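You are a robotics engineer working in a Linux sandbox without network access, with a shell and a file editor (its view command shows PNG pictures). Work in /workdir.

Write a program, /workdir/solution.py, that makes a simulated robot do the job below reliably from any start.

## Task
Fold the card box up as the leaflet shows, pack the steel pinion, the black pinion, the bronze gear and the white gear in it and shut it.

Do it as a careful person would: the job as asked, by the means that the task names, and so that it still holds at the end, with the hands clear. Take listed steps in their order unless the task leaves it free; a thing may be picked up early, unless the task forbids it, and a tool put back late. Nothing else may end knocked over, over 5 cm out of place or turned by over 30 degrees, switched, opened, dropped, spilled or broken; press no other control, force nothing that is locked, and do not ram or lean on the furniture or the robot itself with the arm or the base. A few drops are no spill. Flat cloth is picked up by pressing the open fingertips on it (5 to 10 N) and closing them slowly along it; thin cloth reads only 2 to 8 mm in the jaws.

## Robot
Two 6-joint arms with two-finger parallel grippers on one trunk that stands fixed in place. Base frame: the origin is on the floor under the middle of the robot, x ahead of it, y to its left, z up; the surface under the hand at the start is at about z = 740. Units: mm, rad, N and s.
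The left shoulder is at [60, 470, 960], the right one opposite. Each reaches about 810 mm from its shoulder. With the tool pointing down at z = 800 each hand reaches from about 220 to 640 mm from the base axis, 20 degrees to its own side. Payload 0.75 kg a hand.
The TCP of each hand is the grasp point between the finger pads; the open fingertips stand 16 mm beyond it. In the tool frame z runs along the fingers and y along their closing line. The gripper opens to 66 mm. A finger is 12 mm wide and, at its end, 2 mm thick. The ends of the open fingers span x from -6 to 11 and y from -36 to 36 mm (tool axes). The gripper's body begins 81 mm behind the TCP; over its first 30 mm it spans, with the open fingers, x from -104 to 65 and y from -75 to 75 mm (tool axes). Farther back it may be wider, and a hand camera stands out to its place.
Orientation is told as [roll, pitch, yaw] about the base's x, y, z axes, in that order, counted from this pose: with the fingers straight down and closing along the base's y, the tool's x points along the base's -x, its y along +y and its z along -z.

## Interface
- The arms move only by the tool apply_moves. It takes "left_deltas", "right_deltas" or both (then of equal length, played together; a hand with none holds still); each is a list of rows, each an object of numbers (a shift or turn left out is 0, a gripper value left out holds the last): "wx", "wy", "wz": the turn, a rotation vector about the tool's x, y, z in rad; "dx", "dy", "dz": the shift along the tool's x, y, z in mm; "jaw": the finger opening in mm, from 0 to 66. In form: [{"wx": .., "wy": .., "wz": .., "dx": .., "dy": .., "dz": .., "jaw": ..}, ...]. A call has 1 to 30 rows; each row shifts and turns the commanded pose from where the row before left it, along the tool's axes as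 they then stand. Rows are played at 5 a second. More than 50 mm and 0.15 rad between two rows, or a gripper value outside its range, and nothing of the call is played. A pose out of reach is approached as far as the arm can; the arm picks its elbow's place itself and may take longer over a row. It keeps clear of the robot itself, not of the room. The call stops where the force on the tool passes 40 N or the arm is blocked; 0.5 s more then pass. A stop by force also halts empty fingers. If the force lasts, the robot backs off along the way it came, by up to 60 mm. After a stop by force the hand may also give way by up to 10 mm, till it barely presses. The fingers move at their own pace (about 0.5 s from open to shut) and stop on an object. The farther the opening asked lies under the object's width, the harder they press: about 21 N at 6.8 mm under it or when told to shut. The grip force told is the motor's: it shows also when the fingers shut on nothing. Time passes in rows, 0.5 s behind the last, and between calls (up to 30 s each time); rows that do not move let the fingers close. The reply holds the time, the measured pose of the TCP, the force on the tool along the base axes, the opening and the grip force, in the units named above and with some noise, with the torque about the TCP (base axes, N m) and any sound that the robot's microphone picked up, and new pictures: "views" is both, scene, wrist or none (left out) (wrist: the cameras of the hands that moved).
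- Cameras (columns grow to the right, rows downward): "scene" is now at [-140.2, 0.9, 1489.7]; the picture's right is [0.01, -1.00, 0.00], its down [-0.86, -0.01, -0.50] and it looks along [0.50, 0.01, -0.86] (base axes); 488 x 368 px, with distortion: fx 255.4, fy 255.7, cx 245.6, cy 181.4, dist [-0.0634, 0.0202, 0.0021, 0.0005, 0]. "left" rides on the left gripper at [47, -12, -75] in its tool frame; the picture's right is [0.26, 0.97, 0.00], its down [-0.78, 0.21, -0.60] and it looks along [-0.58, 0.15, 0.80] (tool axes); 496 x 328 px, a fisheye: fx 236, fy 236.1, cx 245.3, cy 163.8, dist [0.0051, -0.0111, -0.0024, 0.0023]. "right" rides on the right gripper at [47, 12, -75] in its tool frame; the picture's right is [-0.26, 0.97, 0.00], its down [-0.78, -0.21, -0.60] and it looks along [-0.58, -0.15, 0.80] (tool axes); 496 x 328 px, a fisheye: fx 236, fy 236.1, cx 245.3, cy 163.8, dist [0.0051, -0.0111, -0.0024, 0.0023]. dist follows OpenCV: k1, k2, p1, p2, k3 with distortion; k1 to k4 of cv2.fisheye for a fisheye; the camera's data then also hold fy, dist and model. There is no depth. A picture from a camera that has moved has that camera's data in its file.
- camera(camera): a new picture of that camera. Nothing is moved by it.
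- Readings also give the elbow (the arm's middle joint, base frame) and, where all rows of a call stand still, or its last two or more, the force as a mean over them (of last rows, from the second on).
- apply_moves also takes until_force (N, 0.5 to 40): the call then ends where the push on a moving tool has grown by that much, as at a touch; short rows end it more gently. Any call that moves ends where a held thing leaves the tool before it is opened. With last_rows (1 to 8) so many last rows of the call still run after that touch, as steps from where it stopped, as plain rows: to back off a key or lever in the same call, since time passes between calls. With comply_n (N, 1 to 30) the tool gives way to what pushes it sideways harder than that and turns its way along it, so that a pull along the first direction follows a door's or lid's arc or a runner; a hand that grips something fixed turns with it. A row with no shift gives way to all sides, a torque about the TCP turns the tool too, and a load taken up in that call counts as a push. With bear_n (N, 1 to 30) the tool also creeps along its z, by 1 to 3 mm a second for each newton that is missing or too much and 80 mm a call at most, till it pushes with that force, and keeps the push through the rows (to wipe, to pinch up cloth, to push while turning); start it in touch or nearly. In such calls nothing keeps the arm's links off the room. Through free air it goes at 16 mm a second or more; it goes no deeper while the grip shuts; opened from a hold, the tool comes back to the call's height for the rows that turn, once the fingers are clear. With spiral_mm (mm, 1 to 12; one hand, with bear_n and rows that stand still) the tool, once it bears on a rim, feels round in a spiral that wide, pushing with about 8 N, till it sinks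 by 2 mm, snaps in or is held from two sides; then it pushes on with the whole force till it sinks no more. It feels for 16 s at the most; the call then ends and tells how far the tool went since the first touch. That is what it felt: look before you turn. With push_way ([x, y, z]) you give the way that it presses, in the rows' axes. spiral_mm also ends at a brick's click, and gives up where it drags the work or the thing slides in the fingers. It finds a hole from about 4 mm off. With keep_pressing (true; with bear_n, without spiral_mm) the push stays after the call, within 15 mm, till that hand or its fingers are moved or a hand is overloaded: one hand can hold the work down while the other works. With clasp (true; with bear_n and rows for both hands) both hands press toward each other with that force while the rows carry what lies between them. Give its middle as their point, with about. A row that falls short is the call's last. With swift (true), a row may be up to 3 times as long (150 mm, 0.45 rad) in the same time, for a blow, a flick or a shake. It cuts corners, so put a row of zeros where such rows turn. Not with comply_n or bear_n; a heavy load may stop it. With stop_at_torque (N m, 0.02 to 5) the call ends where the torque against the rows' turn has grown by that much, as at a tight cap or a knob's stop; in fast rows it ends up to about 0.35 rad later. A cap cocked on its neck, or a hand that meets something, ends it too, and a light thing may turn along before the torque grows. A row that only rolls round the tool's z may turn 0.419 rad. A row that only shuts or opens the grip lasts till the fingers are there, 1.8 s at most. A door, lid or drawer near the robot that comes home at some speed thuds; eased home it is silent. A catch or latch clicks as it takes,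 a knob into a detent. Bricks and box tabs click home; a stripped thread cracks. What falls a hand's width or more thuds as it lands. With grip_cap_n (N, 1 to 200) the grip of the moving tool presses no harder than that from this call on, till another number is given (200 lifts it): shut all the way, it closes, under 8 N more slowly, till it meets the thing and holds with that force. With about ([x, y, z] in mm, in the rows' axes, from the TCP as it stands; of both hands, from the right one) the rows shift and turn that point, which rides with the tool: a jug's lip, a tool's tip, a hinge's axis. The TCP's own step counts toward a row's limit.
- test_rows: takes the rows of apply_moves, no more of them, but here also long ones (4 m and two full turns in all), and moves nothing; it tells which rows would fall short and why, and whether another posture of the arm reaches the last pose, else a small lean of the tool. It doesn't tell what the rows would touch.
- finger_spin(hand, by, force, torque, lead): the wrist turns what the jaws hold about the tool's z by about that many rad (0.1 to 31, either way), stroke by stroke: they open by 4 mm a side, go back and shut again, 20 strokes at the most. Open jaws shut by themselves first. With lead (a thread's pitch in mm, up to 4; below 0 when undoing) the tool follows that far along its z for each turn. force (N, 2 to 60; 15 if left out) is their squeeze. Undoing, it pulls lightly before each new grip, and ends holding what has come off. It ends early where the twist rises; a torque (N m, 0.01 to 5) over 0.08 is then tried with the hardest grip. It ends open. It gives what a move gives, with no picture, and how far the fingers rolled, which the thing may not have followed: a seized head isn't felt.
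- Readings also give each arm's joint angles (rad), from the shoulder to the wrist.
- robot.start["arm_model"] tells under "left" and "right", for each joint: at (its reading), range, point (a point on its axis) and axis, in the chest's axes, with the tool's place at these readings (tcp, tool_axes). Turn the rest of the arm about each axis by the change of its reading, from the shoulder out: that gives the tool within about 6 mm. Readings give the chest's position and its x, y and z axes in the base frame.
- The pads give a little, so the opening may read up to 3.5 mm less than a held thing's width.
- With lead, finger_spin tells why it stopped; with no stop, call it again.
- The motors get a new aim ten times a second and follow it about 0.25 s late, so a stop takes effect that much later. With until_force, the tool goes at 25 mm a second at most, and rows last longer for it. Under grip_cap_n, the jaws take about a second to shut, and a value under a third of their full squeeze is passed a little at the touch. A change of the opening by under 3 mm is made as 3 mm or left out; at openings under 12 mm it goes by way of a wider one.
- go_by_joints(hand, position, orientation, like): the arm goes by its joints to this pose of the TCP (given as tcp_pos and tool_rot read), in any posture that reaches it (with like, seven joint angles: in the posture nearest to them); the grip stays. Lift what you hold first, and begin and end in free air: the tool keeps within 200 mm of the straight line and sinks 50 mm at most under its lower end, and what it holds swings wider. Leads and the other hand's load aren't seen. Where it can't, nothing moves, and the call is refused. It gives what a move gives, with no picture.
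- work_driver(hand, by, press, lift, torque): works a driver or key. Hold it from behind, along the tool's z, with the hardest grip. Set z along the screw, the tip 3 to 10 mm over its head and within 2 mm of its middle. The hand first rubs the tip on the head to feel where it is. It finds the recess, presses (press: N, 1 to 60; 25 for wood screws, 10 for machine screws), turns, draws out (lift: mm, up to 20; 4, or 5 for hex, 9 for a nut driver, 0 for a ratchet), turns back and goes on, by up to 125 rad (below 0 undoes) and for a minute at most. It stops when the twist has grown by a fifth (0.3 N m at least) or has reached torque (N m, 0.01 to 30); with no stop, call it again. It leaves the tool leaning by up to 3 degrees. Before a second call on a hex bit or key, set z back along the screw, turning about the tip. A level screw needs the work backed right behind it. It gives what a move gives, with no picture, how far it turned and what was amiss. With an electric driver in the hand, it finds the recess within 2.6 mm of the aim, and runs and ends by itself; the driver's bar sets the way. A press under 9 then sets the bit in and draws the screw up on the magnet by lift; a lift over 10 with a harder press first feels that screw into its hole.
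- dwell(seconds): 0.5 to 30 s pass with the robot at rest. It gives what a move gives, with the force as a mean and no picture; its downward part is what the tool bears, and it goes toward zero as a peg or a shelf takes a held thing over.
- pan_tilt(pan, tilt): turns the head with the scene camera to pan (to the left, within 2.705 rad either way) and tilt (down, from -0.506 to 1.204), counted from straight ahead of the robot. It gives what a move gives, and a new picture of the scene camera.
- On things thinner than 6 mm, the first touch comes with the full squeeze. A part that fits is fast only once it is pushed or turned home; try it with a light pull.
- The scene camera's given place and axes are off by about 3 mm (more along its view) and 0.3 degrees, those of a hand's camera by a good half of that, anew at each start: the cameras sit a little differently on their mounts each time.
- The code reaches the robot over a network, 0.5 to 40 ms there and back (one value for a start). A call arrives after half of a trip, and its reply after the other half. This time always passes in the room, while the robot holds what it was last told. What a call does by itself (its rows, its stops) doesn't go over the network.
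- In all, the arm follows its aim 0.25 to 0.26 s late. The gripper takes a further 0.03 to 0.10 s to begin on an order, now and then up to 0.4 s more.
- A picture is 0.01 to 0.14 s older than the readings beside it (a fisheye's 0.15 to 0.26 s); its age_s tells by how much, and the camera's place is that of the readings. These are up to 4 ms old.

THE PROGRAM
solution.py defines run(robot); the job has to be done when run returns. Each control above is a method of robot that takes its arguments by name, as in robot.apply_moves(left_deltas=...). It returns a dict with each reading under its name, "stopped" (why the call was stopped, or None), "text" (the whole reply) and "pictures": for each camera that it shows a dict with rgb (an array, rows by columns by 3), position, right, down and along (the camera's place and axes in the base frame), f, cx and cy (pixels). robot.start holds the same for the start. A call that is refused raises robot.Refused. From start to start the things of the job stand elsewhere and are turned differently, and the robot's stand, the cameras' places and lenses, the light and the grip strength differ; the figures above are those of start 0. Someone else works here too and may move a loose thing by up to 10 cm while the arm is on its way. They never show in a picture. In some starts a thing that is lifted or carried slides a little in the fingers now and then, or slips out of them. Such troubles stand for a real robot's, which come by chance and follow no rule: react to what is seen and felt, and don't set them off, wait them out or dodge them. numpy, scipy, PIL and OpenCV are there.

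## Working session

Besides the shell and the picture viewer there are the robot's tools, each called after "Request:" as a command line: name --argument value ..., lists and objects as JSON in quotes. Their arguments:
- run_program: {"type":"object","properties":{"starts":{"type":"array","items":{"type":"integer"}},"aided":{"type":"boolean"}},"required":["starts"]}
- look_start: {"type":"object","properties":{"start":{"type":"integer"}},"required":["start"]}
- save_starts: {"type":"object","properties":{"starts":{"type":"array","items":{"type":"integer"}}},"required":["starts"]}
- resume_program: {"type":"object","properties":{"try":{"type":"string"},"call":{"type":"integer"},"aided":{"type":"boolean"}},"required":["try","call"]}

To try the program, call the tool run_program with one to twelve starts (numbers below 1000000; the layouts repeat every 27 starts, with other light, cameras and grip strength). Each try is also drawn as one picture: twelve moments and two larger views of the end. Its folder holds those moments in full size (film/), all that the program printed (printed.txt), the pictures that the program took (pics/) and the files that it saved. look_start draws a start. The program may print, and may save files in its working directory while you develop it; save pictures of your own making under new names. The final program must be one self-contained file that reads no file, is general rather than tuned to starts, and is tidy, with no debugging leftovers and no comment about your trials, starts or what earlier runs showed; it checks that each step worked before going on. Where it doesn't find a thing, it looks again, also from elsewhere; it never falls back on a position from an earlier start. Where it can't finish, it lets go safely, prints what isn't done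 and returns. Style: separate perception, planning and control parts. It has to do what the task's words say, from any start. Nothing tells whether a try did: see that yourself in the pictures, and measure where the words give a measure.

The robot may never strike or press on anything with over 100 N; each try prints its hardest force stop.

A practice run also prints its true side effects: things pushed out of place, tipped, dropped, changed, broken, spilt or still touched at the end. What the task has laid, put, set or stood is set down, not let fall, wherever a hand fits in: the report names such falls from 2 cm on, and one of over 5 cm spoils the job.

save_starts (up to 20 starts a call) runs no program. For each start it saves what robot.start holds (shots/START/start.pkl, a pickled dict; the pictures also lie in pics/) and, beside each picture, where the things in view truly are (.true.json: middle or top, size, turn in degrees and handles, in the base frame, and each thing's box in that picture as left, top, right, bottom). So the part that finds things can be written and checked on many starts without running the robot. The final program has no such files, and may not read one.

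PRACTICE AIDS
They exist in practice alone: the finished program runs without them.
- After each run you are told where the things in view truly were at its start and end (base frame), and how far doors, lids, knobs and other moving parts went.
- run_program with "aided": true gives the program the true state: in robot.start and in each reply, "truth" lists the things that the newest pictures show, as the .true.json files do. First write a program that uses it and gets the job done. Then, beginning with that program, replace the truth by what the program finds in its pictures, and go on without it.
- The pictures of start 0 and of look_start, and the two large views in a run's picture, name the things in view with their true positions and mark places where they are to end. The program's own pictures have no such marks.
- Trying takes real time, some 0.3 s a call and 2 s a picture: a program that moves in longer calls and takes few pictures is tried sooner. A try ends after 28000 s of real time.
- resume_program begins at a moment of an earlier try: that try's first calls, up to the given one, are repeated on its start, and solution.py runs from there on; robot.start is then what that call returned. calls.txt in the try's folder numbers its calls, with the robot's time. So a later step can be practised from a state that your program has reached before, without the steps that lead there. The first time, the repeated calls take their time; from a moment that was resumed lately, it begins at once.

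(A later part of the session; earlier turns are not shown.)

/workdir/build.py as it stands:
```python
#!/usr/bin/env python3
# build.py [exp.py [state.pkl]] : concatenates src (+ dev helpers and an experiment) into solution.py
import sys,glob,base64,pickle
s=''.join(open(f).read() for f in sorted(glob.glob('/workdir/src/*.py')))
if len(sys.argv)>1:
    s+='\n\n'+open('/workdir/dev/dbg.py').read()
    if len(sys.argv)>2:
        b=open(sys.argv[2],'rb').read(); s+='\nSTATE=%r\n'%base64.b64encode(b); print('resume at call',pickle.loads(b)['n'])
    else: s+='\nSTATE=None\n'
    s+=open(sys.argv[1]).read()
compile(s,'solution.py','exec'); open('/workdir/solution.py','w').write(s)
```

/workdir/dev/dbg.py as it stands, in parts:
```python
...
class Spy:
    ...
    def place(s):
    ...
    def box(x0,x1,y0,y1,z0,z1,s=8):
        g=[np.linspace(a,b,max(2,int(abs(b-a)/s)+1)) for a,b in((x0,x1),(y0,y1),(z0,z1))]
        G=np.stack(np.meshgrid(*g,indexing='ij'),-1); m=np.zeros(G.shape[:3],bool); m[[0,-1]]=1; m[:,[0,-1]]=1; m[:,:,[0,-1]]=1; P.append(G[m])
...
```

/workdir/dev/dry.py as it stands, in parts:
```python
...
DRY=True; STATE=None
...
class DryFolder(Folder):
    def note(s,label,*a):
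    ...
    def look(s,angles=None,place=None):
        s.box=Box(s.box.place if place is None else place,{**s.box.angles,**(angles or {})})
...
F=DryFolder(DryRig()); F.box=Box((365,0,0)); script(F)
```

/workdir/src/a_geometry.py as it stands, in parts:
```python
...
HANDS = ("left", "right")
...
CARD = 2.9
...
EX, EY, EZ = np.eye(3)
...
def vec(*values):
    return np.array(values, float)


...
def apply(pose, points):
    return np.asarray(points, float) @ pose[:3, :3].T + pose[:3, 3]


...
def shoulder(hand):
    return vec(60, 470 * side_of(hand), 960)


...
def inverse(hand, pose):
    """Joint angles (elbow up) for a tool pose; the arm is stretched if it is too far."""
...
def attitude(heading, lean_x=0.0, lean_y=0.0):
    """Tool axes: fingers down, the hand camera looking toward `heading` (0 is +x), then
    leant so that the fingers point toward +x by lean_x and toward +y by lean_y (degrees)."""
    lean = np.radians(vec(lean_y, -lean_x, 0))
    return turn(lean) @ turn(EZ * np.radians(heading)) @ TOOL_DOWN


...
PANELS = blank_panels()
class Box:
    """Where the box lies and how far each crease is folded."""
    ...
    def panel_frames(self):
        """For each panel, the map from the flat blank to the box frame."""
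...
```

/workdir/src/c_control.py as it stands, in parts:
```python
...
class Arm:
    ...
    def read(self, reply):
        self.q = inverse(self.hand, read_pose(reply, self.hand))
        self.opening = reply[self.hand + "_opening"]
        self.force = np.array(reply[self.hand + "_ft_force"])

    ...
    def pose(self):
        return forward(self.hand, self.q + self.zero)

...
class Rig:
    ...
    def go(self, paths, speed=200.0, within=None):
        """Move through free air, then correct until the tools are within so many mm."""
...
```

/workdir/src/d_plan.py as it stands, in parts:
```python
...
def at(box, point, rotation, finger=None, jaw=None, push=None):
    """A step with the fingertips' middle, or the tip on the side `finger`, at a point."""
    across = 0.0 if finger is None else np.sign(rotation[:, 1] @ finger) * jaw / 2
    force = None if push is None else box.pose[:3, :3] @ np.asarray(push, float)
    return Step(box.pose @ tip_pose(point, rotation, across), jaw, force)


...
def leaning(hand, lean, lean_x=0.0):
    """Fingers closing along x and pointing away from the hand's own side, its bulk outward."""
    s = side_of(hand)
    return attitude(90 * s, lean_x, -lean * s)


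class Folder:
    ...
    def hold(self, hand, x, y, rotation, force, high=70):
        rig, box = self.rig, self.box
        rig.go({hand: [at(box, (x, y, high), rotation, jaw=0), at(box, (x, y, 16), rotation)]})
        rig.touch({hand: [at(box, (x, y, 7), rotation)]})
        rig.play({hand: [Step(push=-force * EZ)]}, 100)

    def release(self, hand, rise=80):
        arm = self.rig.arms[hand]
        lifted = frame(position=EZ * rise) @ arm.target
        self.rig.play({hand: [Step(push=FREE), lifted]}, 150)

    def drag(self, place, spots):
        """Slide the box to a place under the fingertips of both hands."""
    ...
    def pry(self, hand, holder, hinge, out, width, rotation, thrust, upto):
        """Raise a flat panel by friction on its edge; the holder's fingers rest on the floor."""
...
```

Request:
resume_program --try "019_start0" --call 7 --aided true

```text
start 0: the program crashed; ended at 22 s after 12 calls; force stops 0; side effects: sb box is still touched; picture: runs/023_start0/film.png
truly, at the start (base frame, mm): card box middle [381.0, 28.0, 741.0], turned 0.0 degrees; steel pinion middle [606.0, 103.0, 749.0], turned -39.0 degrees; card box inside top [381.0, 29.0, 743.0], turned 0.0 degrees; black pinion middle [591.0, 231.0, 749.0], turned 88.0 degrees; bronze gear middle [583.0, 299.0, 749.0], turned -73.0 degrees; white gear middle [583.0, -101.0, 749.0], turned 9.0 degrees; card box front wall middle [380.0, -81.0, 741.0], turned to -0.0 degrees (shut 90.0, open 0.0); card box wall top middle [380.0, -110.0, 741.0], turned to -0.0 degrees (shut 90.0, open 0.0); card box inner wall middle [380.0, -140.0, 741.0], turned to -0.0 degrees (shut 90.0, open 0.0); card box left front ear middle [272.0, -79.0, 741.0], turned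 to -0.0 degrees (shut 90.0, open 0.0); card box left side middle [273.0, 29.0, 741.0], turned to -0.0 degrees (shut 90.0, open 0.0); card box right front ear middle [488.0, -81.0, 741.0], turned to -0.0 degrees (shut 90.0, open 0.0); card box lid middle [383.0, 239.0, 741.0], turned to 0.0 degrees (shut 90.0, open 0.0); card box back wall middle [382.0, 136.0, 741.0], turned to -0.0 degrees (shut 90.0, open 0.0); card box right side middle [489.0, 27.0, 741.0], turned to -0.0 degrees (shut 90.0, open 0.0); card box left lid wing middle [285.0, 243.0, 741.0], turned to 0.0 degrees (shut 90.0, open 0.0)
truly, at the end (base frame, mm): card box middle [405.0, 47.0, 741.0], turned 0.0 degrees; steel pinion middle [606.0, 103.0, 749.0], turned -39.0 degrees; card box inside top [405.0, 49.0, 743.0], turned 0.0 degrees; black pinion middle [591.0, 231.0, 749.0], turned 88.0 degrees; white gear middle [583.0, -101.0, 749.0], turned 9.0 degrees; card box back wall middle [405.0, 155.0, 741.0], turned to 0.0 degrees (shut 90.0, open 0.0); card box left side middle [297.0, 47.0, 742.0], turned to 0.1 degrees (shut 90.0, open 0.0); card box right side middle [514.0, 48.0, 742.0], turned to 0.1 degrees (shut 90.0, open 0.0); card box left front ear middle [298.0, -61.0, 742.0], turned to 0.0 degrees (shut 90.0, open 0.0); card box wall top middle [406.0, -91.0, 742.0], turned to 0.0 degrees (shut 90.0, open 0.0); card box inner wall middle [406.0, -121.0, 742.0], turned to 0.0 degrees (shut 90.0, open 0.0); card box front wall middle [406.0, -61.0, 742.0], turned to 0.0 degrees (shut 90.0, open 0.0); card box left back ear middle [297.0, 154.0, 742.0], turned to 0.1 degrees (shut 90.0, open 0.0); card box right back ear middle [513.0, 155.0, 742.0], turned to 0.1 degrees (shut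 90.0, open 0.0); card box right front ear middle [514.0, -60.0, 742.0], turned to 0.0 degrees (shut 90.0, open 0.0); card box lid middle [404.0, 258.0, 741.0], turned to -0.0 degrees (shut 90.0, open 0.0)
truly, parts that move: card box front wall turns from 90 (shut) to 0 (open) degrees: -0 at the start, -0 to -0 on the way, 0 at the end; card box wall top turns from 90 (shut) to 0 (open) degrees: -0 at the start, -0 to -0 on the way, 0 at the end; card box inner wall turns from 90 (shut) to 0 (open) degrees: -0 at the start, -0 to -0 on the way, 0 at the end; card box left front ear turns from 90 (shut) to 0 (open) degrees: -0 at the start, -0 to -0 on the way, 0 at the end; card box left side turns from 90 (shut) to 0 (open) degrees: -0 at the start, -0 to 0.1 on the way, 0.1 at the end; card box right front ear turns from 90 (shut) to 0 (open) degrees: -0 at the start, -0 to -0 on the way, 0 at the end; card box lid turns from 90 (shut) to 0 (open) degrees: 0 at the start, 0 to 0 on the way, -0 at the end; card box back wall turns from 90 (shut) to 0 (open) degrees: -0 at the start, -0 to -0 on the way, 0 at the end
405 50 -1 15 16 16 [404.7  48.7] 0.4 #19 end  box(405,47,741|0.2 t0) 
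== state end at call 19
Traceback (most recent call last):
  File "solution.py", line 688, in run
    try: script(F)
         ~~~~~~^^^
  File "solution.py", line 702, in script
    F.pry('right','left',81.5*out-8*EY,out,53.5,leaning('right',ly,-lx*s),N,22)
    ~~~~~^^^^^^^^^^^^^^^^^^^^^^^^^^^^^^^^^^^^^^^^^^^^^^^^^^^^^^^^^^^^^^^^^^^^^^
  File "solution.py", line 513, in pry
    rig.go({hand: [finger(foot + 70 * EZ), finger(foot + 15 * EZ)]}, within=2)
    ~~~~~~^^^^^^^^^^^^^^^^^^^^^^^^^^^^^^^^^^^^^^^^^^^^^^^^^^^^^^^^^^^^^^^^^^^^
  File "solution.py", line 397, in go
    clear = self.play(paths, speed, rest=1 if within else 0)
  File "solution.py", line 344, in play
    tracks = {hand: self._track(hand, way) for hand, way in legs.items()}
                    ~~~~~~~~~~~^^^^^^^^^^^
  File "solution.py", line 382, in _track
    return [(self.arms[hand].joints_for(blend(a.pose, b.pose, share)),
             ~~~~~~~~~~~~~~~~~~~~~~~~~~^^^^^^^^^^^^^^^^^^^^^^^^^^^^^^
  File "solution.py", line 289, in joints_for
    raise Failure(f"the {self.hand} arm cannot reach {np.round(pose[:3, 3])}")
<run_path>.Failure: the right arm cannot reach [292.  30. 777.]
```

```bash
cd /workdir && cat > dev/design.py <<'EOF'
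import sys,glob,pickle,functools
exec(''.join(open(f).read() for f in sorted(glob.glob('/workdir/src/*.py')))); exec(open('/workdir/dev/dbg.py').read())
from scipy.spatial import cKDTree
hand_cloud=functools.lru_cache(None)(hand_cloud)
@functools.lru_cache(None)
def tree(j): return cKDTree(hand_cloud(j))
def gap(A,ja,B,jb): return min(80,tree(ja).query(apply(np.linalg.inv(A)@B,hand_cloud(jb)[::2]),distance_upper_bound=80)[0].min())
def stats(h,T,j):
    q=inverse(h,T); C=hand_cloud(j); P=apply(T,C)
    return dict(plate=np.maximum(P[:,0]-165,P[:,2]-845).min(),table=P[C[:,2]<-30,2].min()-740,reach=np.linalg.norm(T[:3,3]-200*T[:3,2]-shoulder(h)),q4=q[4],roll=max(abs(q[3]),abs(q[5])))
def boxgap(box,T,j,skip=(),zmax=-20):
    C=hand_cloud(j); P=apply(T,C[C[:,2]<=zmax]); Fr=box.panel_frames(); m=99
    for n,(_,_,_,o) in PANELS.items():
        if n in skip: continue
        L=apply(np.linalg.inv(box.pose@Fr[n]),P); o=np.array(o); lo,hi=np.r_[o.min(0),0],np.r_[o.max(0),CARD]
        m=min(m,np.linalg.norm(np.maximum(0,np.maximum(lo-L,L-hi)),axis=1).min())
    return m
def summary(moments):
    """moments: list of {hand:(T,jaw)}"""
    S=[stats(h,*m[h]) for m in moments for h in m if h in HANDS]
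    o=dict(gap=min([gap(*m['left'],*m['right']) for m in moments if 'left' in m and 'right' in m]+[80]),plate=min(s['plate'] for s in S),table=min(s['table'] for s in S),reach=max(s['reach'] for s in S),q4=min(s['q4'] for s in S),q4max=max(s['q4'] for s in S),roll=max(s['roll'] for s in S))
    o['box']=min([boxgap(m['box'],*m[h]) for m in moments if 'box' in m for h in m if h in HANDS]+[40])
    o['score']=min((o['gap']-10)/20,(o['plate']-5)/15,(o['table']-15)/15,(590-o['reach'])/25,(o['q4']-0.25)/0.25,(2.1-o['q4max'])/0.15,(3.0-o['roll'])/0.3,(o['box']-3)/8)
    return o
def show(o): return ' '.join('%s %.2f'%kv if abs(kv[1])<4 else '%s %.0f'%kv for kv in o.items())
def search(f,lo,hi,n=500,step=None,seed=0):
    rng=np.random.default_rng(seed); lo,hi=np.array(lo,float),np.array(hi,float); best=None
    for i in range(n):
        x=lo+(hi-lo)*rng.random(len(lo)) if i<n//3 else np.clip(best[0]+(hi-lo)*rng.normal(size=len(lo))*rng.choice([0.03,0.1,0.2])*(rng.random(len(lo))<0.5),lo,hi)
        o=summary(f(*x))
        if best is None or o['score']>best[1]['score']: best=(x,o)
    return best[0].round(),show(best[1])
EOF
cat > tmp/d1.py <<'EOF'
exec(open('/workdir/dev/design.py').read())
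for s in (-1,1):
  for wh in (90,-90):
    for hh in (0,90,180,-90):
        def f(x,y,wl,hx,hy,px):
            b=Box((x,y,0)); out=s*EX; r=attitude(wh,-15*s,wl); H=(at(b,(px*s,16,5),attitude(hh,hx,-hy)).pose,0)
            return [dict(left=H,right=(at(b,p,r,out,j).pose,j)) for p,j in (((s*145,-45,5),66),((s*141,-8,3),66),((s*119,-8,42),66),((s*83,-45,45),30),((s*46,-45,32),26))]
        print(s,wh,hh,*search(f,[345,-80,10,-15,10,-10],[405,80,35,15,40,10],150))
EOF
time python3 tmp/d1.py
```

```text
-1 90 0 [405.  32.  10.  -7.  32.  -2.] gap 30 plate 19 table 31 reach 505 q4 0.61 q4max 0.80 roll 0.80 box 40 score 0.93
-1 90 90 [405.  45.  10.  -4.  33.   1.] gap 30 plate 19 table 29 reach 516 q4 0.64 q4max 0.83 roll 1.55 box 40 score 0.93
-1 90 180 [405.  -2.  14.  -9.  28.  -9.] gap 24 plate 18 table 33 reach 522 q4 0.43 q4max 0.86 roll 2.79 box 40 score 0.69
-1 90 -90 [405.  80.  19.  -8.  34. -10.] gap 31 plate 18 table 31 reach 518 q4 0.48 q4max 0.75 roll 1.65 box 40 score 0.86
-1 -90 0 [405.  80.  24.  -4.  36. -10.] gap 56 plate 18 table 29 reach 493 q4 0.30 q4max 0.67 roll 2.94 box 40 score 0.19
-1 -90 90 [405.  77.  24.  -2.  32. -10.] gap 45 plate 18 table 29 reach 491 q4 0.30 q4max 0.61 roll 2.95 box 40 score 0.18
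-1 -90 180 [405.  16.  20. -11.  25.  -4.] gap 31 plate 18 table 32 reach 519 q4 0.28 q4max 0.92 roll 2.96 box 40 score 0.12
-1 -90 -90 [405.  80.  24.  -4.  36. -10.] gap 39 plate 18 table 29 reach 493 q4 0.30 q4max 0.67 roll 2.94 box 40 score 0.19
1 90 0 [365. -63.  25.   6.  25. -10.] gap 32 plate 121 table 31 reach 562 q4 0.54 q4max 1.18 roll 1.34 box 40 score 1.10
1 90 90 [354. -80.  21.   1.  27. -10.] gap 36 plate 102 table 34 reach 552 q4 0.60 q4max 1.17 roll 2.23 box 40 score 1.26
1 90 180 [354. -80.  22.   1.  28. -10.] gap 35 plate 67 table 34 reach 551 q4 0.57 q4max 1.17 roll 2.47 box 40 score 1.24
1 90 -90 [349. -28.  29.   3.  26. -10.] gap 29 plate 92 table 29 reach 561 q4 0.49 q4max 1.12 roll 1.37 box 40 score 0.93
1 -90 0 [394. -80.  28.  -9.  36.   4.] gap 26 plate 188 table 26 reach 569 q4 0.83 q4max 1.23 roll 1.86 box 40 score 0.76
1 -90 90 [357. -80.  18.  10.  20.  -9.] gap 40 plate 84 table 34 reach 557 q4 0.62 q4max 1.22 roll 2.61 box 40 score 1.24
1 -90 180 [355. -80.  17.   1.  28.  -8.] gap 37 plate 70 table 34 reach 557 q4 0.57 q4max 1.23 roll 2.47 box 40 score 1.29
1 -90 -90 [367. -76.  22.   8.  26.  -6.] gap 32 plate 100 table 31 reach 558 q4 0.53 q4max 1.20 roll 1.96 box 40 score 1.05
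real	0m24.606s
user	0m24.412s
sys	0m0.091s
```

```bash
cd /workdir
cat > dev/e2.py <<'EOF'
def script(F):
    rig=F.rig; note=F.note
    if not DRY: F.note=lambda l,*a: note(l,*a) if l in ('lifted','end') else None
    for x,y,s,lx,ly,hl,N in ((408,45,-1,15,10,33,16),(408,45,-1,15,10,33,12),(408,60,-1,12,10,33,16),(408,30,-1,18,10,33,16),(408,45,-1,15,10,33,9),(354,-80,1,15,21,28,16),(354,-80,1,15,21,28,10),(354,-70,1,12,21,28,16)):
        h=leaning('left',hl); r=attitude(90,-lx*s,ly)
        F.drag(vec(x,y,0),{'left':(0,200),'right':(0,-60)}); F.look(); F.note('drag')
        rig.go({'right':[at(F.box,(s*60,-130,100),attitude(0,0,10)),at(F.box,(s*60,-130,100),r)]}); F.note('via')
        F.hold('left',0,16,h,7); out=s*EX; print(x,y,s,lx,ly,N,F.box.place[:2],np.degrees(F.box.place[2]).round(1),end=' ')
        F.pry('right','left',81.5*out-8*EY,out,53.5,r,N,22)
        F.release('left',70); F.release('right',60); rig.go({'left':[at(F.box,(0,200,100),h)],'right':[at(F.box,(0,-130,100),attitude(0,0,10))]}); F.look()
        if DRY and s>0: break
EOF
python3 dev/dry.py dev/e2.py | awk '/lifted|dropped|drag|touched/' | cut -c1-110 | sed -n '1,5p;21,24p'; ./build.py dev/e2.py runs/019_start0/state_placed.pkl
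```

```text
drag       t  8 hands 100 plate 133 table  41 reach 555 q4 0.8-1.6 roll 2.3 ltip:Lid=2 rtip:Fr=2 rtip:floor=2
408 45 -1 15 10 16 [408.  45.] 0.0 touched    t 21 hands  38 plate  24 table  33 reach 512 q4 0.6-0.9 roll 1.8
lifted     t 27 hands  26 plate  26 table  33 reach 510 q4 0.5-0.8 roll 1.5 ltip:floor=2 rtip:nS=5
dropped    t 28 hands  31 plate  20 table  33 reach 510 q4 0.5-0.8 roll 1.5 ltip:floor=2
drag       t 43 hands  35 plate  20 table  33 reach 557 q4 0.5-1.2 roll 2.3 ltip:floor=2 ltip:Lid=2 rtip:floor
drag       t181 hands  35 plate  20 table  33 reach 557 q4 0.5-1.2 roll 2.3 ltip:Lid=2 ltip:Fl=2 rtip:floor=2
354 -80 1 15 21 16 [354. -80.] 0.0 touched    t194 hands  43 plate 113 table  37 reach 555 q4 0.6-1.3 roll 2.3
lifted     t200 hands  33 plate 124 table  37 reach 551 q4 0.6-1.2 roll 2.2 ltip:floor=2 rtip:fS=4
dropped    t201 hands  33 plate 124 table  37 reach 560 q4 0.6-1.2 roll 2.2 ltip:floor=2
resume at call 7
```

```bash
cd /workdir && ls -R src dev | head -50 && cat src/a_geometry.py
```

```text
dev:
base0.py
dbg.py
design.py
dry.py
e1.py
e2.py
kin.py

src:
a_geometry.py
c_control.py
d_plan.py
"""Fold a die-cut mailer box, pack four gears in it and shut it.

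Parts: geometry (arm, camera and box models), perception, control, plan.
Units are mm and rad; crease angles and tool leans are given in degrees.
"""
import cv2
import numpy as np
from scipy.ndimage import map_coordinates
from scipy.optimize import least_squares
from scipy.spatial.transform import Rotation

# ----------------------------------------------------------------------------
# Geometry
# ----------------------------------------------------------------------------
HANDS = ("left", "right")
TABLE = 740.0
CARD = 2.9
TIP, TIP_X = 16.0, 4.5
EX, EY, EZ = np.eye(3)
TOOL_DOWN = np.diag([-1.0, 1.0, -1.0])
FLANGE = np.array([[0.0, 0, 1], [0, 1, 0], [-1, 0, 0]])


def vec(*values):
    return np.array(values, float)


def unit(v):
    v = np.asarray(v, float)
    return v / np.linalg.norm(v, axis=-1, keepdims=True)


def turn(rotvec):
    return cv2.Rodrigues(np.asarray(rotvec, float))[0]


def rotvec_of(matrix):
    return Rotation.from_matrix(matrix).as_rotvec()


def frame(rotation=np.eye(3), position=(0, 0, 0)):
    pose = np.eye(4)
    pose[:3, :3], pose[:3, 3] = rotation, position
    return pose


def apply(pose, points):
    return np.asarray(points, float) @ pose[:3, :3].T + pose[:3, 3]


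def table_frame(x, y, yaw):
    return frame(turn(EZ * yaw), (x, y, TABLE))


def blend(a, b, share):
    swing = rotvec_of(a[:3, :3].T @ b[:3, :3])
    return frame(a[:3, :3] @ turn(swing * share), a[:3, 3] + share * (b[:3, 3] - a[:3, 3]))


def distance(a, b):
    """Shift and turn between two poses."""
    return (np.linalg.norm(a[:3, 3] - b[:3, 3]),
            np.linalg.norm(rotvec_of(a[:3, :3].T @ b[:3, :3])))


def side_of(hand):
    return 1.0 if hand == "left" else -1.0


def shoulder(hand):
    return vec(60, 470 * side_of(hand), 960)


def forward(hand, q):
    """Tool pose for the six joint angles."""
    sign = -side_of(hand)
    r = turn(EZ * sign * q[0]) @ turn(EY * q[1])
    p = shoulder(hand) + r @ vec(59.5, 0, 300)
    r = r @ turn(EY * (q[2] - np.pi / 2))
    p = p + 300 * r[:, 0]
    r = r @ turn(EX * sign * q[3]) @ turn(EY * q[4]) @ turn(EX * sign * q[5])
    return frame(r @ FLANGE, p + 200 * r[:, 0])


def jacobian(hand, q, point):
    """How a point of the tool (tool axes) moves with each joint, in mm per rad."""
    here = apply(forward(hand, q), point)
    return np.array([apply(forward(hand, q + 1e-4 * e), point) - here for e in np.eye(6)]) / 1e-4


def inverse(hand, pose):
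    """Joint angles (elbow up) for a tool pose; the arm is stretched if it is too far."""
    sign = -side_of(hand)
    wrist = pose[:3, 3] - 200 * pose[:3, 2] - shoulder(hand)
    azimuth, out = np.arctan2(wrist[1], wrist[0]), np.hypot(wrist[0], wrist[1])
    upper, span = np.hypot(59.5, 300), np.linalg.norm(wrist)
    bend = np.arccos(min(1.0, (upper ** 2 + span ** 2 - 300 ** 2) / (2 * upper * span)))
    rise = np.arctan2(wrist[2], out) + bend
    fore = np.arctan2(wrist[2] - upper * np.sin(rise), out - upper * np.cos(rise))
    q1 = np.arctan2(300, 59.5) - rise
    m = (turn(EZ * azimuth) @ turn(-EY * fore)).T @ pose[:3, :3] @ FLANGE.T
    return vec(sign * azimuth, q1, np.pi / 2 - fore - q1, sign * np.arctan2(m[1, 0], -m[2, 0]),
               np.arccos(np.clip(m[0, 0], -1, 1)), sign * np.arctan2(m[0, 1], m[0, 2]))


def read_pose(reply, hand):
    rotation = Rotation.from_euler("xyz", reply[hand + "_tool_rot"]).as_matrix()
    return frame(rotation @ TOOL_DOWN, reply[hand + "_tcp_pos"])


def attitude(heading, lean_x=0.0, lean_y=0.0):
    """Tool axes: fingers down, the hand camera looking toward `heading` (0 is +x), then
    leant so that the fingers point toward +x by lean_x and toward +y by lean_y (degrees)."""
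    lean = np.radians(vec(lean_y, -lean_x, 0))
    return turn(lean) @ turn(EZ * np.radians(heading)) @ TOOL_DOWN


def tip_pose(point, rotation, across=0.0):
    """Tool pose that puts the middle between the fingertips, or a place `across` it along
    the closing line, at a point."""
    return frame(rotation, np.asarray(point, float) - rotation @ vec(TIP_X, across, TIP))


class Camera:
    """A picture with its lens model and its pose in the base frame."""

    def __init__(self, data):
        u, _, vt = np.linalg.svd(np.array([data["right"], data["down"], data["along"]], float).T)
        self.pose = frame(u @ vt, data["position"])
        self.focal = vec(data["f"], data.get("fy", data["f"]))
        self.centre = vec(data["cx"], data["cy"])
        self.dist = np.asarray(data.get("dist", np.zeros(5)), float)
        self.fisheye = data.get("model") == "fisheye"
        self.rgb = data["rgb"]

    def _distort(self, ab):
        k, r2 = self.dist, (ab ** 2).sum(-1, keepdims=True)
        a, b = ab[..., :1], ab[..., 1:]
        skew = np.concatenate([2 * k[2] * a * b + k[3] * (r2 + 2 * a * a),
                               k[2] * (r2 + 2 * b * b) + 2 * k[3] * a * b], -1)
        return ab * (1 + r2 * (k[0] + r2 * (k[1] + r2 * k[4]))) + skew

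    def _stretch(self, angle):
        k, a2 = self.dist, angle ** 2
        return 1 + a2 * (k[0] + a2 * (k[1] + a2 * (k[2] + a2 * k[3])))

    def project(self, points, pose=None):
        pose = self.pose if pose is None else pose
        local = (np.asarray(points, float) - pose[:3, 3]) @ pose[:3, :3]
        if self.fisheye:
            out = np.maximum(np.linalg.norm(local[..., :2], axis=-1, keepdims=True), 1e-9)
            angle = np.arctan2(out, local[..., 2:])
            flat = local[..., :2] / out * angle * self._stretch(np.minimum(angle, 1.5))
        else:
            flat = self._distort(np.clip(local[..., :2] / np.maximum(local[..., 2:], 1), -2, 2))
        return flat * self.focal + self.centre

    def rays(self, pixels):
        flat = (np.asarray(pixels, float) - self.centre) / self.focal
        if self.fisheye:
            out = np.maximum(np.linalg.norm(flat, axis=-1, keepdims=True), 1e-9)
            angle = out
            for _ in range(6):
                angle = out / self._stretch(angle)
            local = np.concatenate([flat / out * np.sin(angle), np.cos(angle)], -1)
        else:
            ab = flat
            for _ in range(8):
                ab = ab + flat - self._distort(ab)
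            local = unit(np.concatenate([ab, np.ones_like(ab[..., :1])], -1))
        return local @ self.pose[:3, :3].T

    def on_level(self, pixels, z):
        rays, eye = self.rays(pixels), self.pose[:3, 3]
        return eye + rays * (z - eye[2]) / np.minimum(rays[..., 2:], -1e-3)


def mirrored(half):
    return half + [(-x, y) for x, y in reversed(half)]


def blank_panels():
    """name: (parent, point on the crease, crease axis, outline) in the flat blank.

    The box frame lies on the table under the middle of the floor panel, with y toward the lid.
    """
    panels = {
        "floor": (None, None, None, mirrored([(81.5, 81.5), (81.5, -81.5)])),
        "front": ("floor", (0, -81.5), -EX, mirrored([(82.5, -81.5), (82.5, -134.7)])),
        "rim": ("front", (0, -134.7), -EX, mirrored([(78.7, -134.7), (78.7, -141.4)])),
        "inner": ("rim", (0, -141.4), -EX, mirrored(
            [(78.5, -141.4), (76.3, -193), (61, -193), (60, -196), (29, -196), (28, -193)])),
        "back": ("floor", (0, 81.5), EX, mirrored([(81.5, 134.6), (81.5, 81.5)])),
        "lid": ("back", (0, 134.6), EX, mirrored([(77, 287.4), (77, 134.6)])),
        "flap": ("lid", (0, 287.4), EX, mirrored([(60.5, 330), (72, 287.4)])),
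    }
    wing = [(77, 277.5), (121.3, 262), (121.3, 189), (117, 179), (112, 169), (106, 159),
            (100, 151.5), (93, 145.5), (86, 141), (77, 138.5)]
    ear = [(84.5, 78.2), (84.5, 137), (122.5, 137), (133, 118), (133, 78.2)]
    for name, s in (("far", 1), ("near", -1)):
        side = [(81.5 * s, 78.2), (135 * s, 78.2), (135 * s, -78.2), (81.5 * s, -78.2)]
        panels[name + " side"] = ("floor", (81.5 * s, 0), -s * EY, side)
        panels[name + " wing"] = ("lid", (77 * s, 0), -s * EY, [(s * x, y) for x, y in wing])
        for end, e in (("back", 1), ("front", -1)):
            panels[f"{name} {end} ear"] = (name + " side", (0, 78.2 * e), e * EX,
                                           [(s * x, e * y) for x, y in ear])
    return panels


PANELS = blank_panels()


class Box:
    """Where the box lies and how far each crease is folded."""

    def __init__(self, place, angles=None):
        self.place = np.array(place, float)
        self.angles = {name: 0.0 for name in PANELS if name != "floor"}
        self.angles.update(angles or {})

    @property
    def pose(self):
        return table_frame(*self.place)

    def folded(self, angles):
        return Box(self.place, {**self.angles, **angles})

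    def panel_frames(self):
        """For each panel, the map from the flat blank to the box frame."""
        frames = {"floor": np.eye(4)}
        for name, (parent, point, axis, _) in PANELS.items():
            if parent:
                pivot, r = vec(*point, CARD / 2), turn(axis * np.radians(self.angles[name]))
                frames[name] = frames[parent] @ frame(r, pivot - r @ pivot)
        return frames
```

```bash
cd /workdir && cat src/c_control.py && cat src/d_plan.py
```

```text
# ----------------------------------------------------------------------------
# Control
# ----------------------------------------------------------------------------
# How far a joint's aim must lead it while the joint moves up or down (rad).
LEAD_UP = vec(3.0, 11.5, 11.0, 4.0, 4.5, 4.0) / 1000
LEAD_DOWN = -vec(3.5, 27.5, 8.0, 4.0, 7.0, 4.0) / 1000
STIFFNESS = vec(160, 300, 400, 85, 100, 80)  # N m per rad
OPEN = 66.0


class Failure(Exception):
    """A step could not be done."""


class Step:
    """A point of a path: true tool pose, finger opening and the force to press with."""

    def __init__(self, pose=None, jaw=None, push=None):
        self.pose, self.jaw, self.push = pose, jaw, push


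class Arm:
    """One arm: its readings, its calibration and the pose that it is commanded to."""

    def __init__(self, hand, reply):
        self.hand = hand
        self.zero = np.zeros(6)
        self.mount = np.eye(4)
        self.read(reply)
        self.aim = read_pose(reply, hand)
        self.goal = self.q.copy()
        self.lead = np.zeros(6)
        self.jaw = OPEN
        self.push = np.zeros(3)

    def read(self, reply):
        self.q = inverse(self.hand, read_pose(reply, self.hand))
        self.opening = reply[self.hand + "_opening"]
        self.force = np.array(reply[self.hand + "_ft_force"])

    @property
    def pose(self):
        return forward(self.hand, self.q + self.zero)

    @property
    def target(self):
        return forward(self.hand, self.goal + self.zero)

    def joints_for(self, pose):
        q = inverse(self.hand, pose) - self.zero
        if q[2] < 0.27 or q[1] > 1.2 or not 0.1 < q[4] < 2.17 or max(abs(q[3]), abs(q[5])) > 3.0:
            raise Failure(f"the {self.hand} arm cannot reach {np.round(pose[:3, 3])}")
        return q

    def aim_for(self, q, push):
        """The command that brings the joints to q against their friction and presses there."""
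        step = q - self.goal
        full = np.where(step > 0, LEAD_UP, LEAD_DOWN)
        self.lead += (full - self.lead) * np.minimum(1, np.abs(step) / 0.003)
        self.goal, self.push = q, push
        return forward(self.hand, q + self.lead + self.strain())

    def strain(self):
        if not self.push.any():
            return np.zeros(6)
        return jacobian(self.hand, self.goal, EZ * TIP) @ self.push / 1000 / STIFFNESS

    def row_to(self, aim, jaw):
        step = np.linalg.inv(self.aim) @ aim
        self.aim, self.jaw = aim, jaw
        values = [*step[:3, 3], *rotvec_of(step[:3, :3]), jaw]
        return dict(zip(("dx", "dy", "dz", "wx", "wy", "wz", "jaw"), map(float, values)))

    def resync(self):
        """Take the command to be where the joints' readings and their friction put it."""
        self.goal = self.q.copy()
        self.aim = forward(self.hand, self.q + self.lead + self.strain())

    def halt(self):
        """After a stop the robot commands the pose that it reads."""
        self.lead, self.push = np.zeros(6), np.zeros(3)
        self.resync()


class Rig:
    """Moves both arms along paths of true tool poses and takes pictures."""

    def __init__(self, robot):
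        self.robot = robot
        self.reply = robot.start
        self.arms = {hand: Arm(hand, robot.start) for hand in HANDS}

    def take(self, reply):
        self.reply = reply
        for arm in self.arms.values():
            arm.read(reply)

    def play(self, paths, speed=150.0, rest=0, together=False, **options):
        """Run {hand: [pose or Step, ...]}; True if nothing stopped the arms.

        With `together` the hands reach each of their steps at the same time.
        """
        legs = {hand: self._legs(hand, path, speed) for hand, path in paths.items()}
        if together:
            counts = np.max([[leg[2] for leg in way] for way in legs.values()], 0)
            legs = {hand: [(a, b, n) for (a, b, _), n in zip(way, counts)] for hand, way in legs.items()}
        tracks = {hand: self._track(hand, way) for hand, way in legs.items()}
        count = max(map(len, tracks.values())) + rest
        for track in tracks.values():
            track += track[-1:] * (count - len(track))
        rows = {hand: [] for hand in paths}
        for k in range(count):
            moves = {}
            for hand, track in tracks.items():
                arm, (q, jaw, push) = self.arms[hand], track[k]
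                moves[hand] = (arm.aim, arm.aim_for(q, push), jaw)
            parts = int(np.max([np.divide(distance(a, b), (48, 0.145))
                                for a, b, _ in moves.values()])) + 1
            for hand, (a, b, jaw) in moves.items():
                rows[hand] += [self.arms[hand].row_to(blend(a, b, (i + 1) / parts), jaw)
                               for i in range(parts)]
            if max(map(len, rows.values())) > 26 or k == count - 1:
                if not self._send(rows, options):
                    return False
                rows = {hand: [] for hand in paths}
        return True

    def _legs(self, hand, path, speed):
        """A path as (from, to, number of rows), with what its steps leave out filled in."""
        arm = self.arms[hand]
        legs, last = [], Step(arm.target, arm.jaw, arm.push)
        for step in path:
            step = step if isinstance(step, Step) else Step(step)
            step = Step(last.pose if step.pose is None else step.pose,
                        last.jaw if step.jaw is None else step.jaw,
                        last.push if step.push is None else np.asarray(step.push, float))
            shift, swing = distance(last.pose, step.pose)
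            size = max(shift, swing * 280, 2 * np.linalg.norm(step.push - last.push))
            legs.append((last, step, max(1, int(np.ceil(size * 5 / speed - 0.01)))))
            last = step
        return legs

    def _track(self, hand, legs):
        """Rows of (joints, jaw, push) along straight lines."""
        return [(self.arms[hand].joints_for(blend(a.pose, b.pose, share)),
                 a.jaw + share * (b.jaw - a.jaw), a.push + share * (b.push - a.push))
                for a, b, count in legs for share in np.arange(1, count + 1) / count]

    def _send(self, rows, options):
        self.take(self.robot.apply_moves(**{h + "_deltas": r for h, r in rows.items()}, **options))
        for hand in rows:
            if self.reply["stopped"]:
                self.arms[hand].halt()
            elif f"{hand} hand out of reach" in self.reply["text"]:
                self.arms[hand].resync()
        return not self.reply["stopped"] and "out of reach" not in self.reply["text"]

    def go(self, paths, speed=200.0, within=None):
        """Move through free air, then correct until the tools are within so many mm."""
        clear = self.play(paths, speed, rest=1 if within else 0)
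        goals = {hand: self.arms[hand].target for hand in paths}
        for attempt in range(4 if within and clear else 0):
            off = {}
            for hand, goal in goals.items():
                arm = self.arms[hand]
                if np.linalg.norm(apply(arm.pose, EZ * TIP) - apply(goal, EZ * TIP)) > within:
                    arm.resync()
                    off[hand] = [goal]
            if not off:
                break
            self.play(off, speed, rest=1)
        return clear

    def touch(self, paths, force=6.0):
        """End the paths just over a surface and settle the fingertips on it."""
        self.play({hand: path + [Step(push=-force * EZ)] for hand, path in paths.items()}, 60, rest=1)
        for hand in paths:
            self.arms[hand].goal = self.arms[hand].q.copy()

    def wait(self, seconds):
        self.take(self.robot.dwell(seconds=seconds))

    def picture(self, name):
        camera = Camera(self.robot.camera(camera=name)["pictures"][name])
        camera.name = name
        if name in self.arms:
            arm = self.arms[name]
            camera.q = arm.q.copy()
            camera.in_tool = np.linalg.inv(forward(name, arm.q)) @ camera.pose
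            camera.pose = arm.pose @ arm.mount @ camera.in_tool
        return camera




# ----------------------------------------------------------------------------
# Planning: tool paths in the box frame
# ----------------------------------------------------------------------------
SIDES = {"near": -1, "far": 1}
FREE = np.zeros(3)


def at(box, point, rotation, finger=None, jaw=None, push=None):
    """A step with the fingertips' middle, or the tip on the side `finger`, at a point."""
    across = 0.0 if finger is None else np.sign(rotation[:, 1] @ finger) * jaw / 2
    force = None if push is None else box.pose[:3, :3] @ np.asarray(push, float)
    return Step(box.pose @ tip_pose(point, rotation, across), jaw, force)


def swung(out, degrees):
    """Direction of a panel that lay along `out` and is raised, and the way that it moves."""
    a = np.radians(degrees)
    return out * np.cos(a) + EZ * np.sin(a), EZ * np.cos(a) - out * np.sin(a)


def leaning(hand, lean, lean_x=0.0):
    """Fingers closing along x and pointing away from the hand's own side, its bulk outward."""
    s = side_of(hand)
    return attitude(90 * s, lean_x, -lean * s)


class Folder:
    def __init__(self, rig):
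        self.rig = rig
        self.box = None

    def tip(self, hand, finger=None):
        arm = self.rig.arms[hand]
        pose = np.linalg.inv(self.box.pose) @ arm.pose
        across = 0.0 if finger is None else np.sign(pose[:3, 1] @ finger) * arm.jaw / 2
        return apply(pose, (TIP_X, across, TIP))

    def hold(self, hand, x, y, rotation, force, high=70):
        rig, box = self.rig, self.box
        rig.go({hand: [at(box, (x, y, high), rotation, jaw=0), at(box, (x, y, 16), rotation)]})
        rig.touch({hand: [at(box, (x, y, 7), rotation)]})
        rig.play({hand: [Step(push=-force * EZ)]}, 100)

    def release(self, hand, rise=80):
        arm = self.rig.arms[hand]
        lifted = frame(position=EZ * rise) @ arm.target
        self.rig.play({hand: [Step(push=FREE), lifted]}, 150)

    def drag(self, place, spots):
        """Slide the box to a place under the fingertips of both hands."""
        rig, start = self.rig, self.box
        rotations = {hand: leaning(hand, 15, -10) for hand in spots}

        def over(box, hand, z):
            return tip_pose(apply(box.pose, (*spots[hand], z)), rotations[hand])

        rig.go({hand: [Step(over(start, hand, 90), 0), over(start, hand, 16)] for hand in spots})
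        rig.touch({hand: [over(start, hand, 6)] for hand in spots}, 7)
        paths = {}
        for hand in spots:
            slip = rig.arms[hand].target @ np.linalg.inv(over(start, hand, 0))
            paths[hand] = []
            for share in np.arange(1, 7) / 6:
                box = Box(start.place + share * (place - start.place))
                way = over(box, hand, 0)[:3, 3] - over(start, hand, 0)[:3, 3]
                pull = 2.5 * way / max(np.linalg.norm(way), 5)
                paths[hand].append(Step(slip @ over(box, hand, 0), push=pull - 7 * EZ))
        rig.play(paths, 70, rest=1, together=True)
        rig.play({hand: [Step(push=FREE), frame(position=75 * EZ) @ rig.arms[hand].target] for hand in spots})
        self.box = Box(place, start.angles)

    def pry(self, hand, holder, hinge, out, width, rotation, thrust, upto):
        """Raise a flat panel by friction on its edge; the holder's fingers rest on the floor."""
        rig, box = self.rig, self.box
        other = rig.arms[holder]

        def finger(point, push=None):
            return at(box, point, rotation, out, OPEN, push)

        foot = hinge + (width + 6) * out
        rig.go({hand: [finger(foot + 70 * EZ), finger(foot + 15 * EZ)]}, within=2)
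        rig.touch({hand: [finger(foot + 6 * EZ)]}, 6)
        self.note("touched", hand, out)
        way = box.pose[:3, :3] @ out
        rig.play({holder: [Step(frame(position=11 * way) @ other.target, push=4 * way - 7 * EZ)]}, 30, rest=1)
        other.goal = other.q.copy()
        hinge = self.tip(hand, out) - width * out
        self.note("met", holder)
        rig.play({hand: [finger(hinge + (width - 1.5) * out, -thrust * out)],
                  holder: [Step(push=0.75 * thrust * way - (9 + thrust) * EZ)]}, 50, rest=1)
        self.note("braced", hand, out)
        rises = [0.7, 1.4, 1.4, 1.4, 2.2, 3, 4, 5, 6.5, 8, 10]
        rises += list(np.arange(13, width * np.sin(np.radians(upto)) + 1, 3))
        lift = []
        for rise in rises:
            along = swung(out, np.degrees(np.arcsin(rise / width)))[0]
            lift.append(finger(hinge + (width - 1.5) * along, -thrust * along))
        rig.play({hand: lift}, 50, rest=12 if upto > 25 else 1)
        self.note("lifted", hand, out)
        top = self.tip(hand, out)
        rig.play({hand: [finger(top, FREE), finger(hinge + (width + 10) * out + (top - hinge) * EZ)],
                  holder: [Step(push=-20 * EZ)]}, 100)
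        other.goal = other.q.copy()
        self.note("dropped", hand, out)
        return hinge

    def fold_side(self, name):
        rig, out = self.rig, EX * SIDES[name]
        rotation = leaning("right", 22, -15 * out[0])
        hinge = self.pry("right", "left", 81.5 * out - 10 * EY, out, 53.5, rotation, 16, 45)
        hinge = hinge - 35 * EY

        def finger(point, push=None, jaw=OPEN):
            return at(self.box, point, rotation, out, jaw, push)

        sweep = [finger(hinge + 63 * out + 6 * EZ)]
        for a in range(20, 90, 10):
            along, way = swung(out, a)
            sweep.append(finger(hinge + 53.5 * along - 12 * EZ, -7 * out if a < 50 else 4 * way,
                                np.interp(a, (50, 90), (OPEN, 30))))
        for a in range(90, 141, 10):
            along, way = swung(out, a)
            sweep.append(finger(hinge + 42 * along - 1.5 * way, (4 if a < 140 else 7) * way, 26))
        rig.play({"right": sweep}, 70, rest=1)
        self.note("swept", "right", out)
        rig.wait(6)
        self.note("held", "right", out)
        back = []
        for a in (125, 110, 95, 80, 70):
            along, way = swung(out, a)
            back.append(finger(hinge + 44 * along - 1.5 * way, FREE, np.interp(a, (80, 125), (50, 26))))
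        rig.play({"right": back + [finger(hinge + 20 * out + 85 * EZ, jaw=50)]}, 150)
        self.note("left", "right", out)

    def fold_ear(self, name, end):
        rig, box, out = self.rig, self.box, EX * SIDES[name]
        hand = "left" if end > 0 else "right"
        rotation = leaning(hand, 12)
        tilt = np.radians(90 - box.angles[name + " side"])
        depth = 36

        def finger(angle, gap, z=depth, jaw=None, radius=36):
            a = np.radians(angle)
            point = ((81.5 + 50 * np.sin(tilt)) * out + 78.2 * end * EY + z * EZ
                     + radius * (end * EY * np.cos(a) - out * np.sin(a))
                     + gap * (end * EY * np.sin(a) + out * np.cos(a)))
            jaw = max(0, 108 - point @ out) if jaw is None else jaw
            return at(box, point, rotation, -out, min(jaw, OPEN))

        rig.go({hand: [finger(0, 22, 85), finger(0, 22)]})
        self.note("beside", hand, -out)
        sweep = [finger(a, np.interp(a, (0, 90, 135), (9, 10, 5))) for a in range(0, 136, 15)]
        rig.play({hand: sweep}, 80, rest=1)
        self.note("swept", hand, -out)
        for jaw in (16,):
            point = (81.5 + depth * np.sin(tilt) + 1.5) * out + (78.2 - 33) * end * EY + depth * EZ
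            rig.play({hand: [at(box, point, rotation, out, jaw)]}, 40, rest=2)
            self.note("pinched", hand, -out)
        rig.wait(6)
        self.note("held", hand, -out)
        rig.play({hand: [finger(120, 5), finger(100, 10), finger(80, 12), finger(80, 12, 85)]}, 120)
        self.note("left", hand, -out)

    def note(self, *args):
        pass
```

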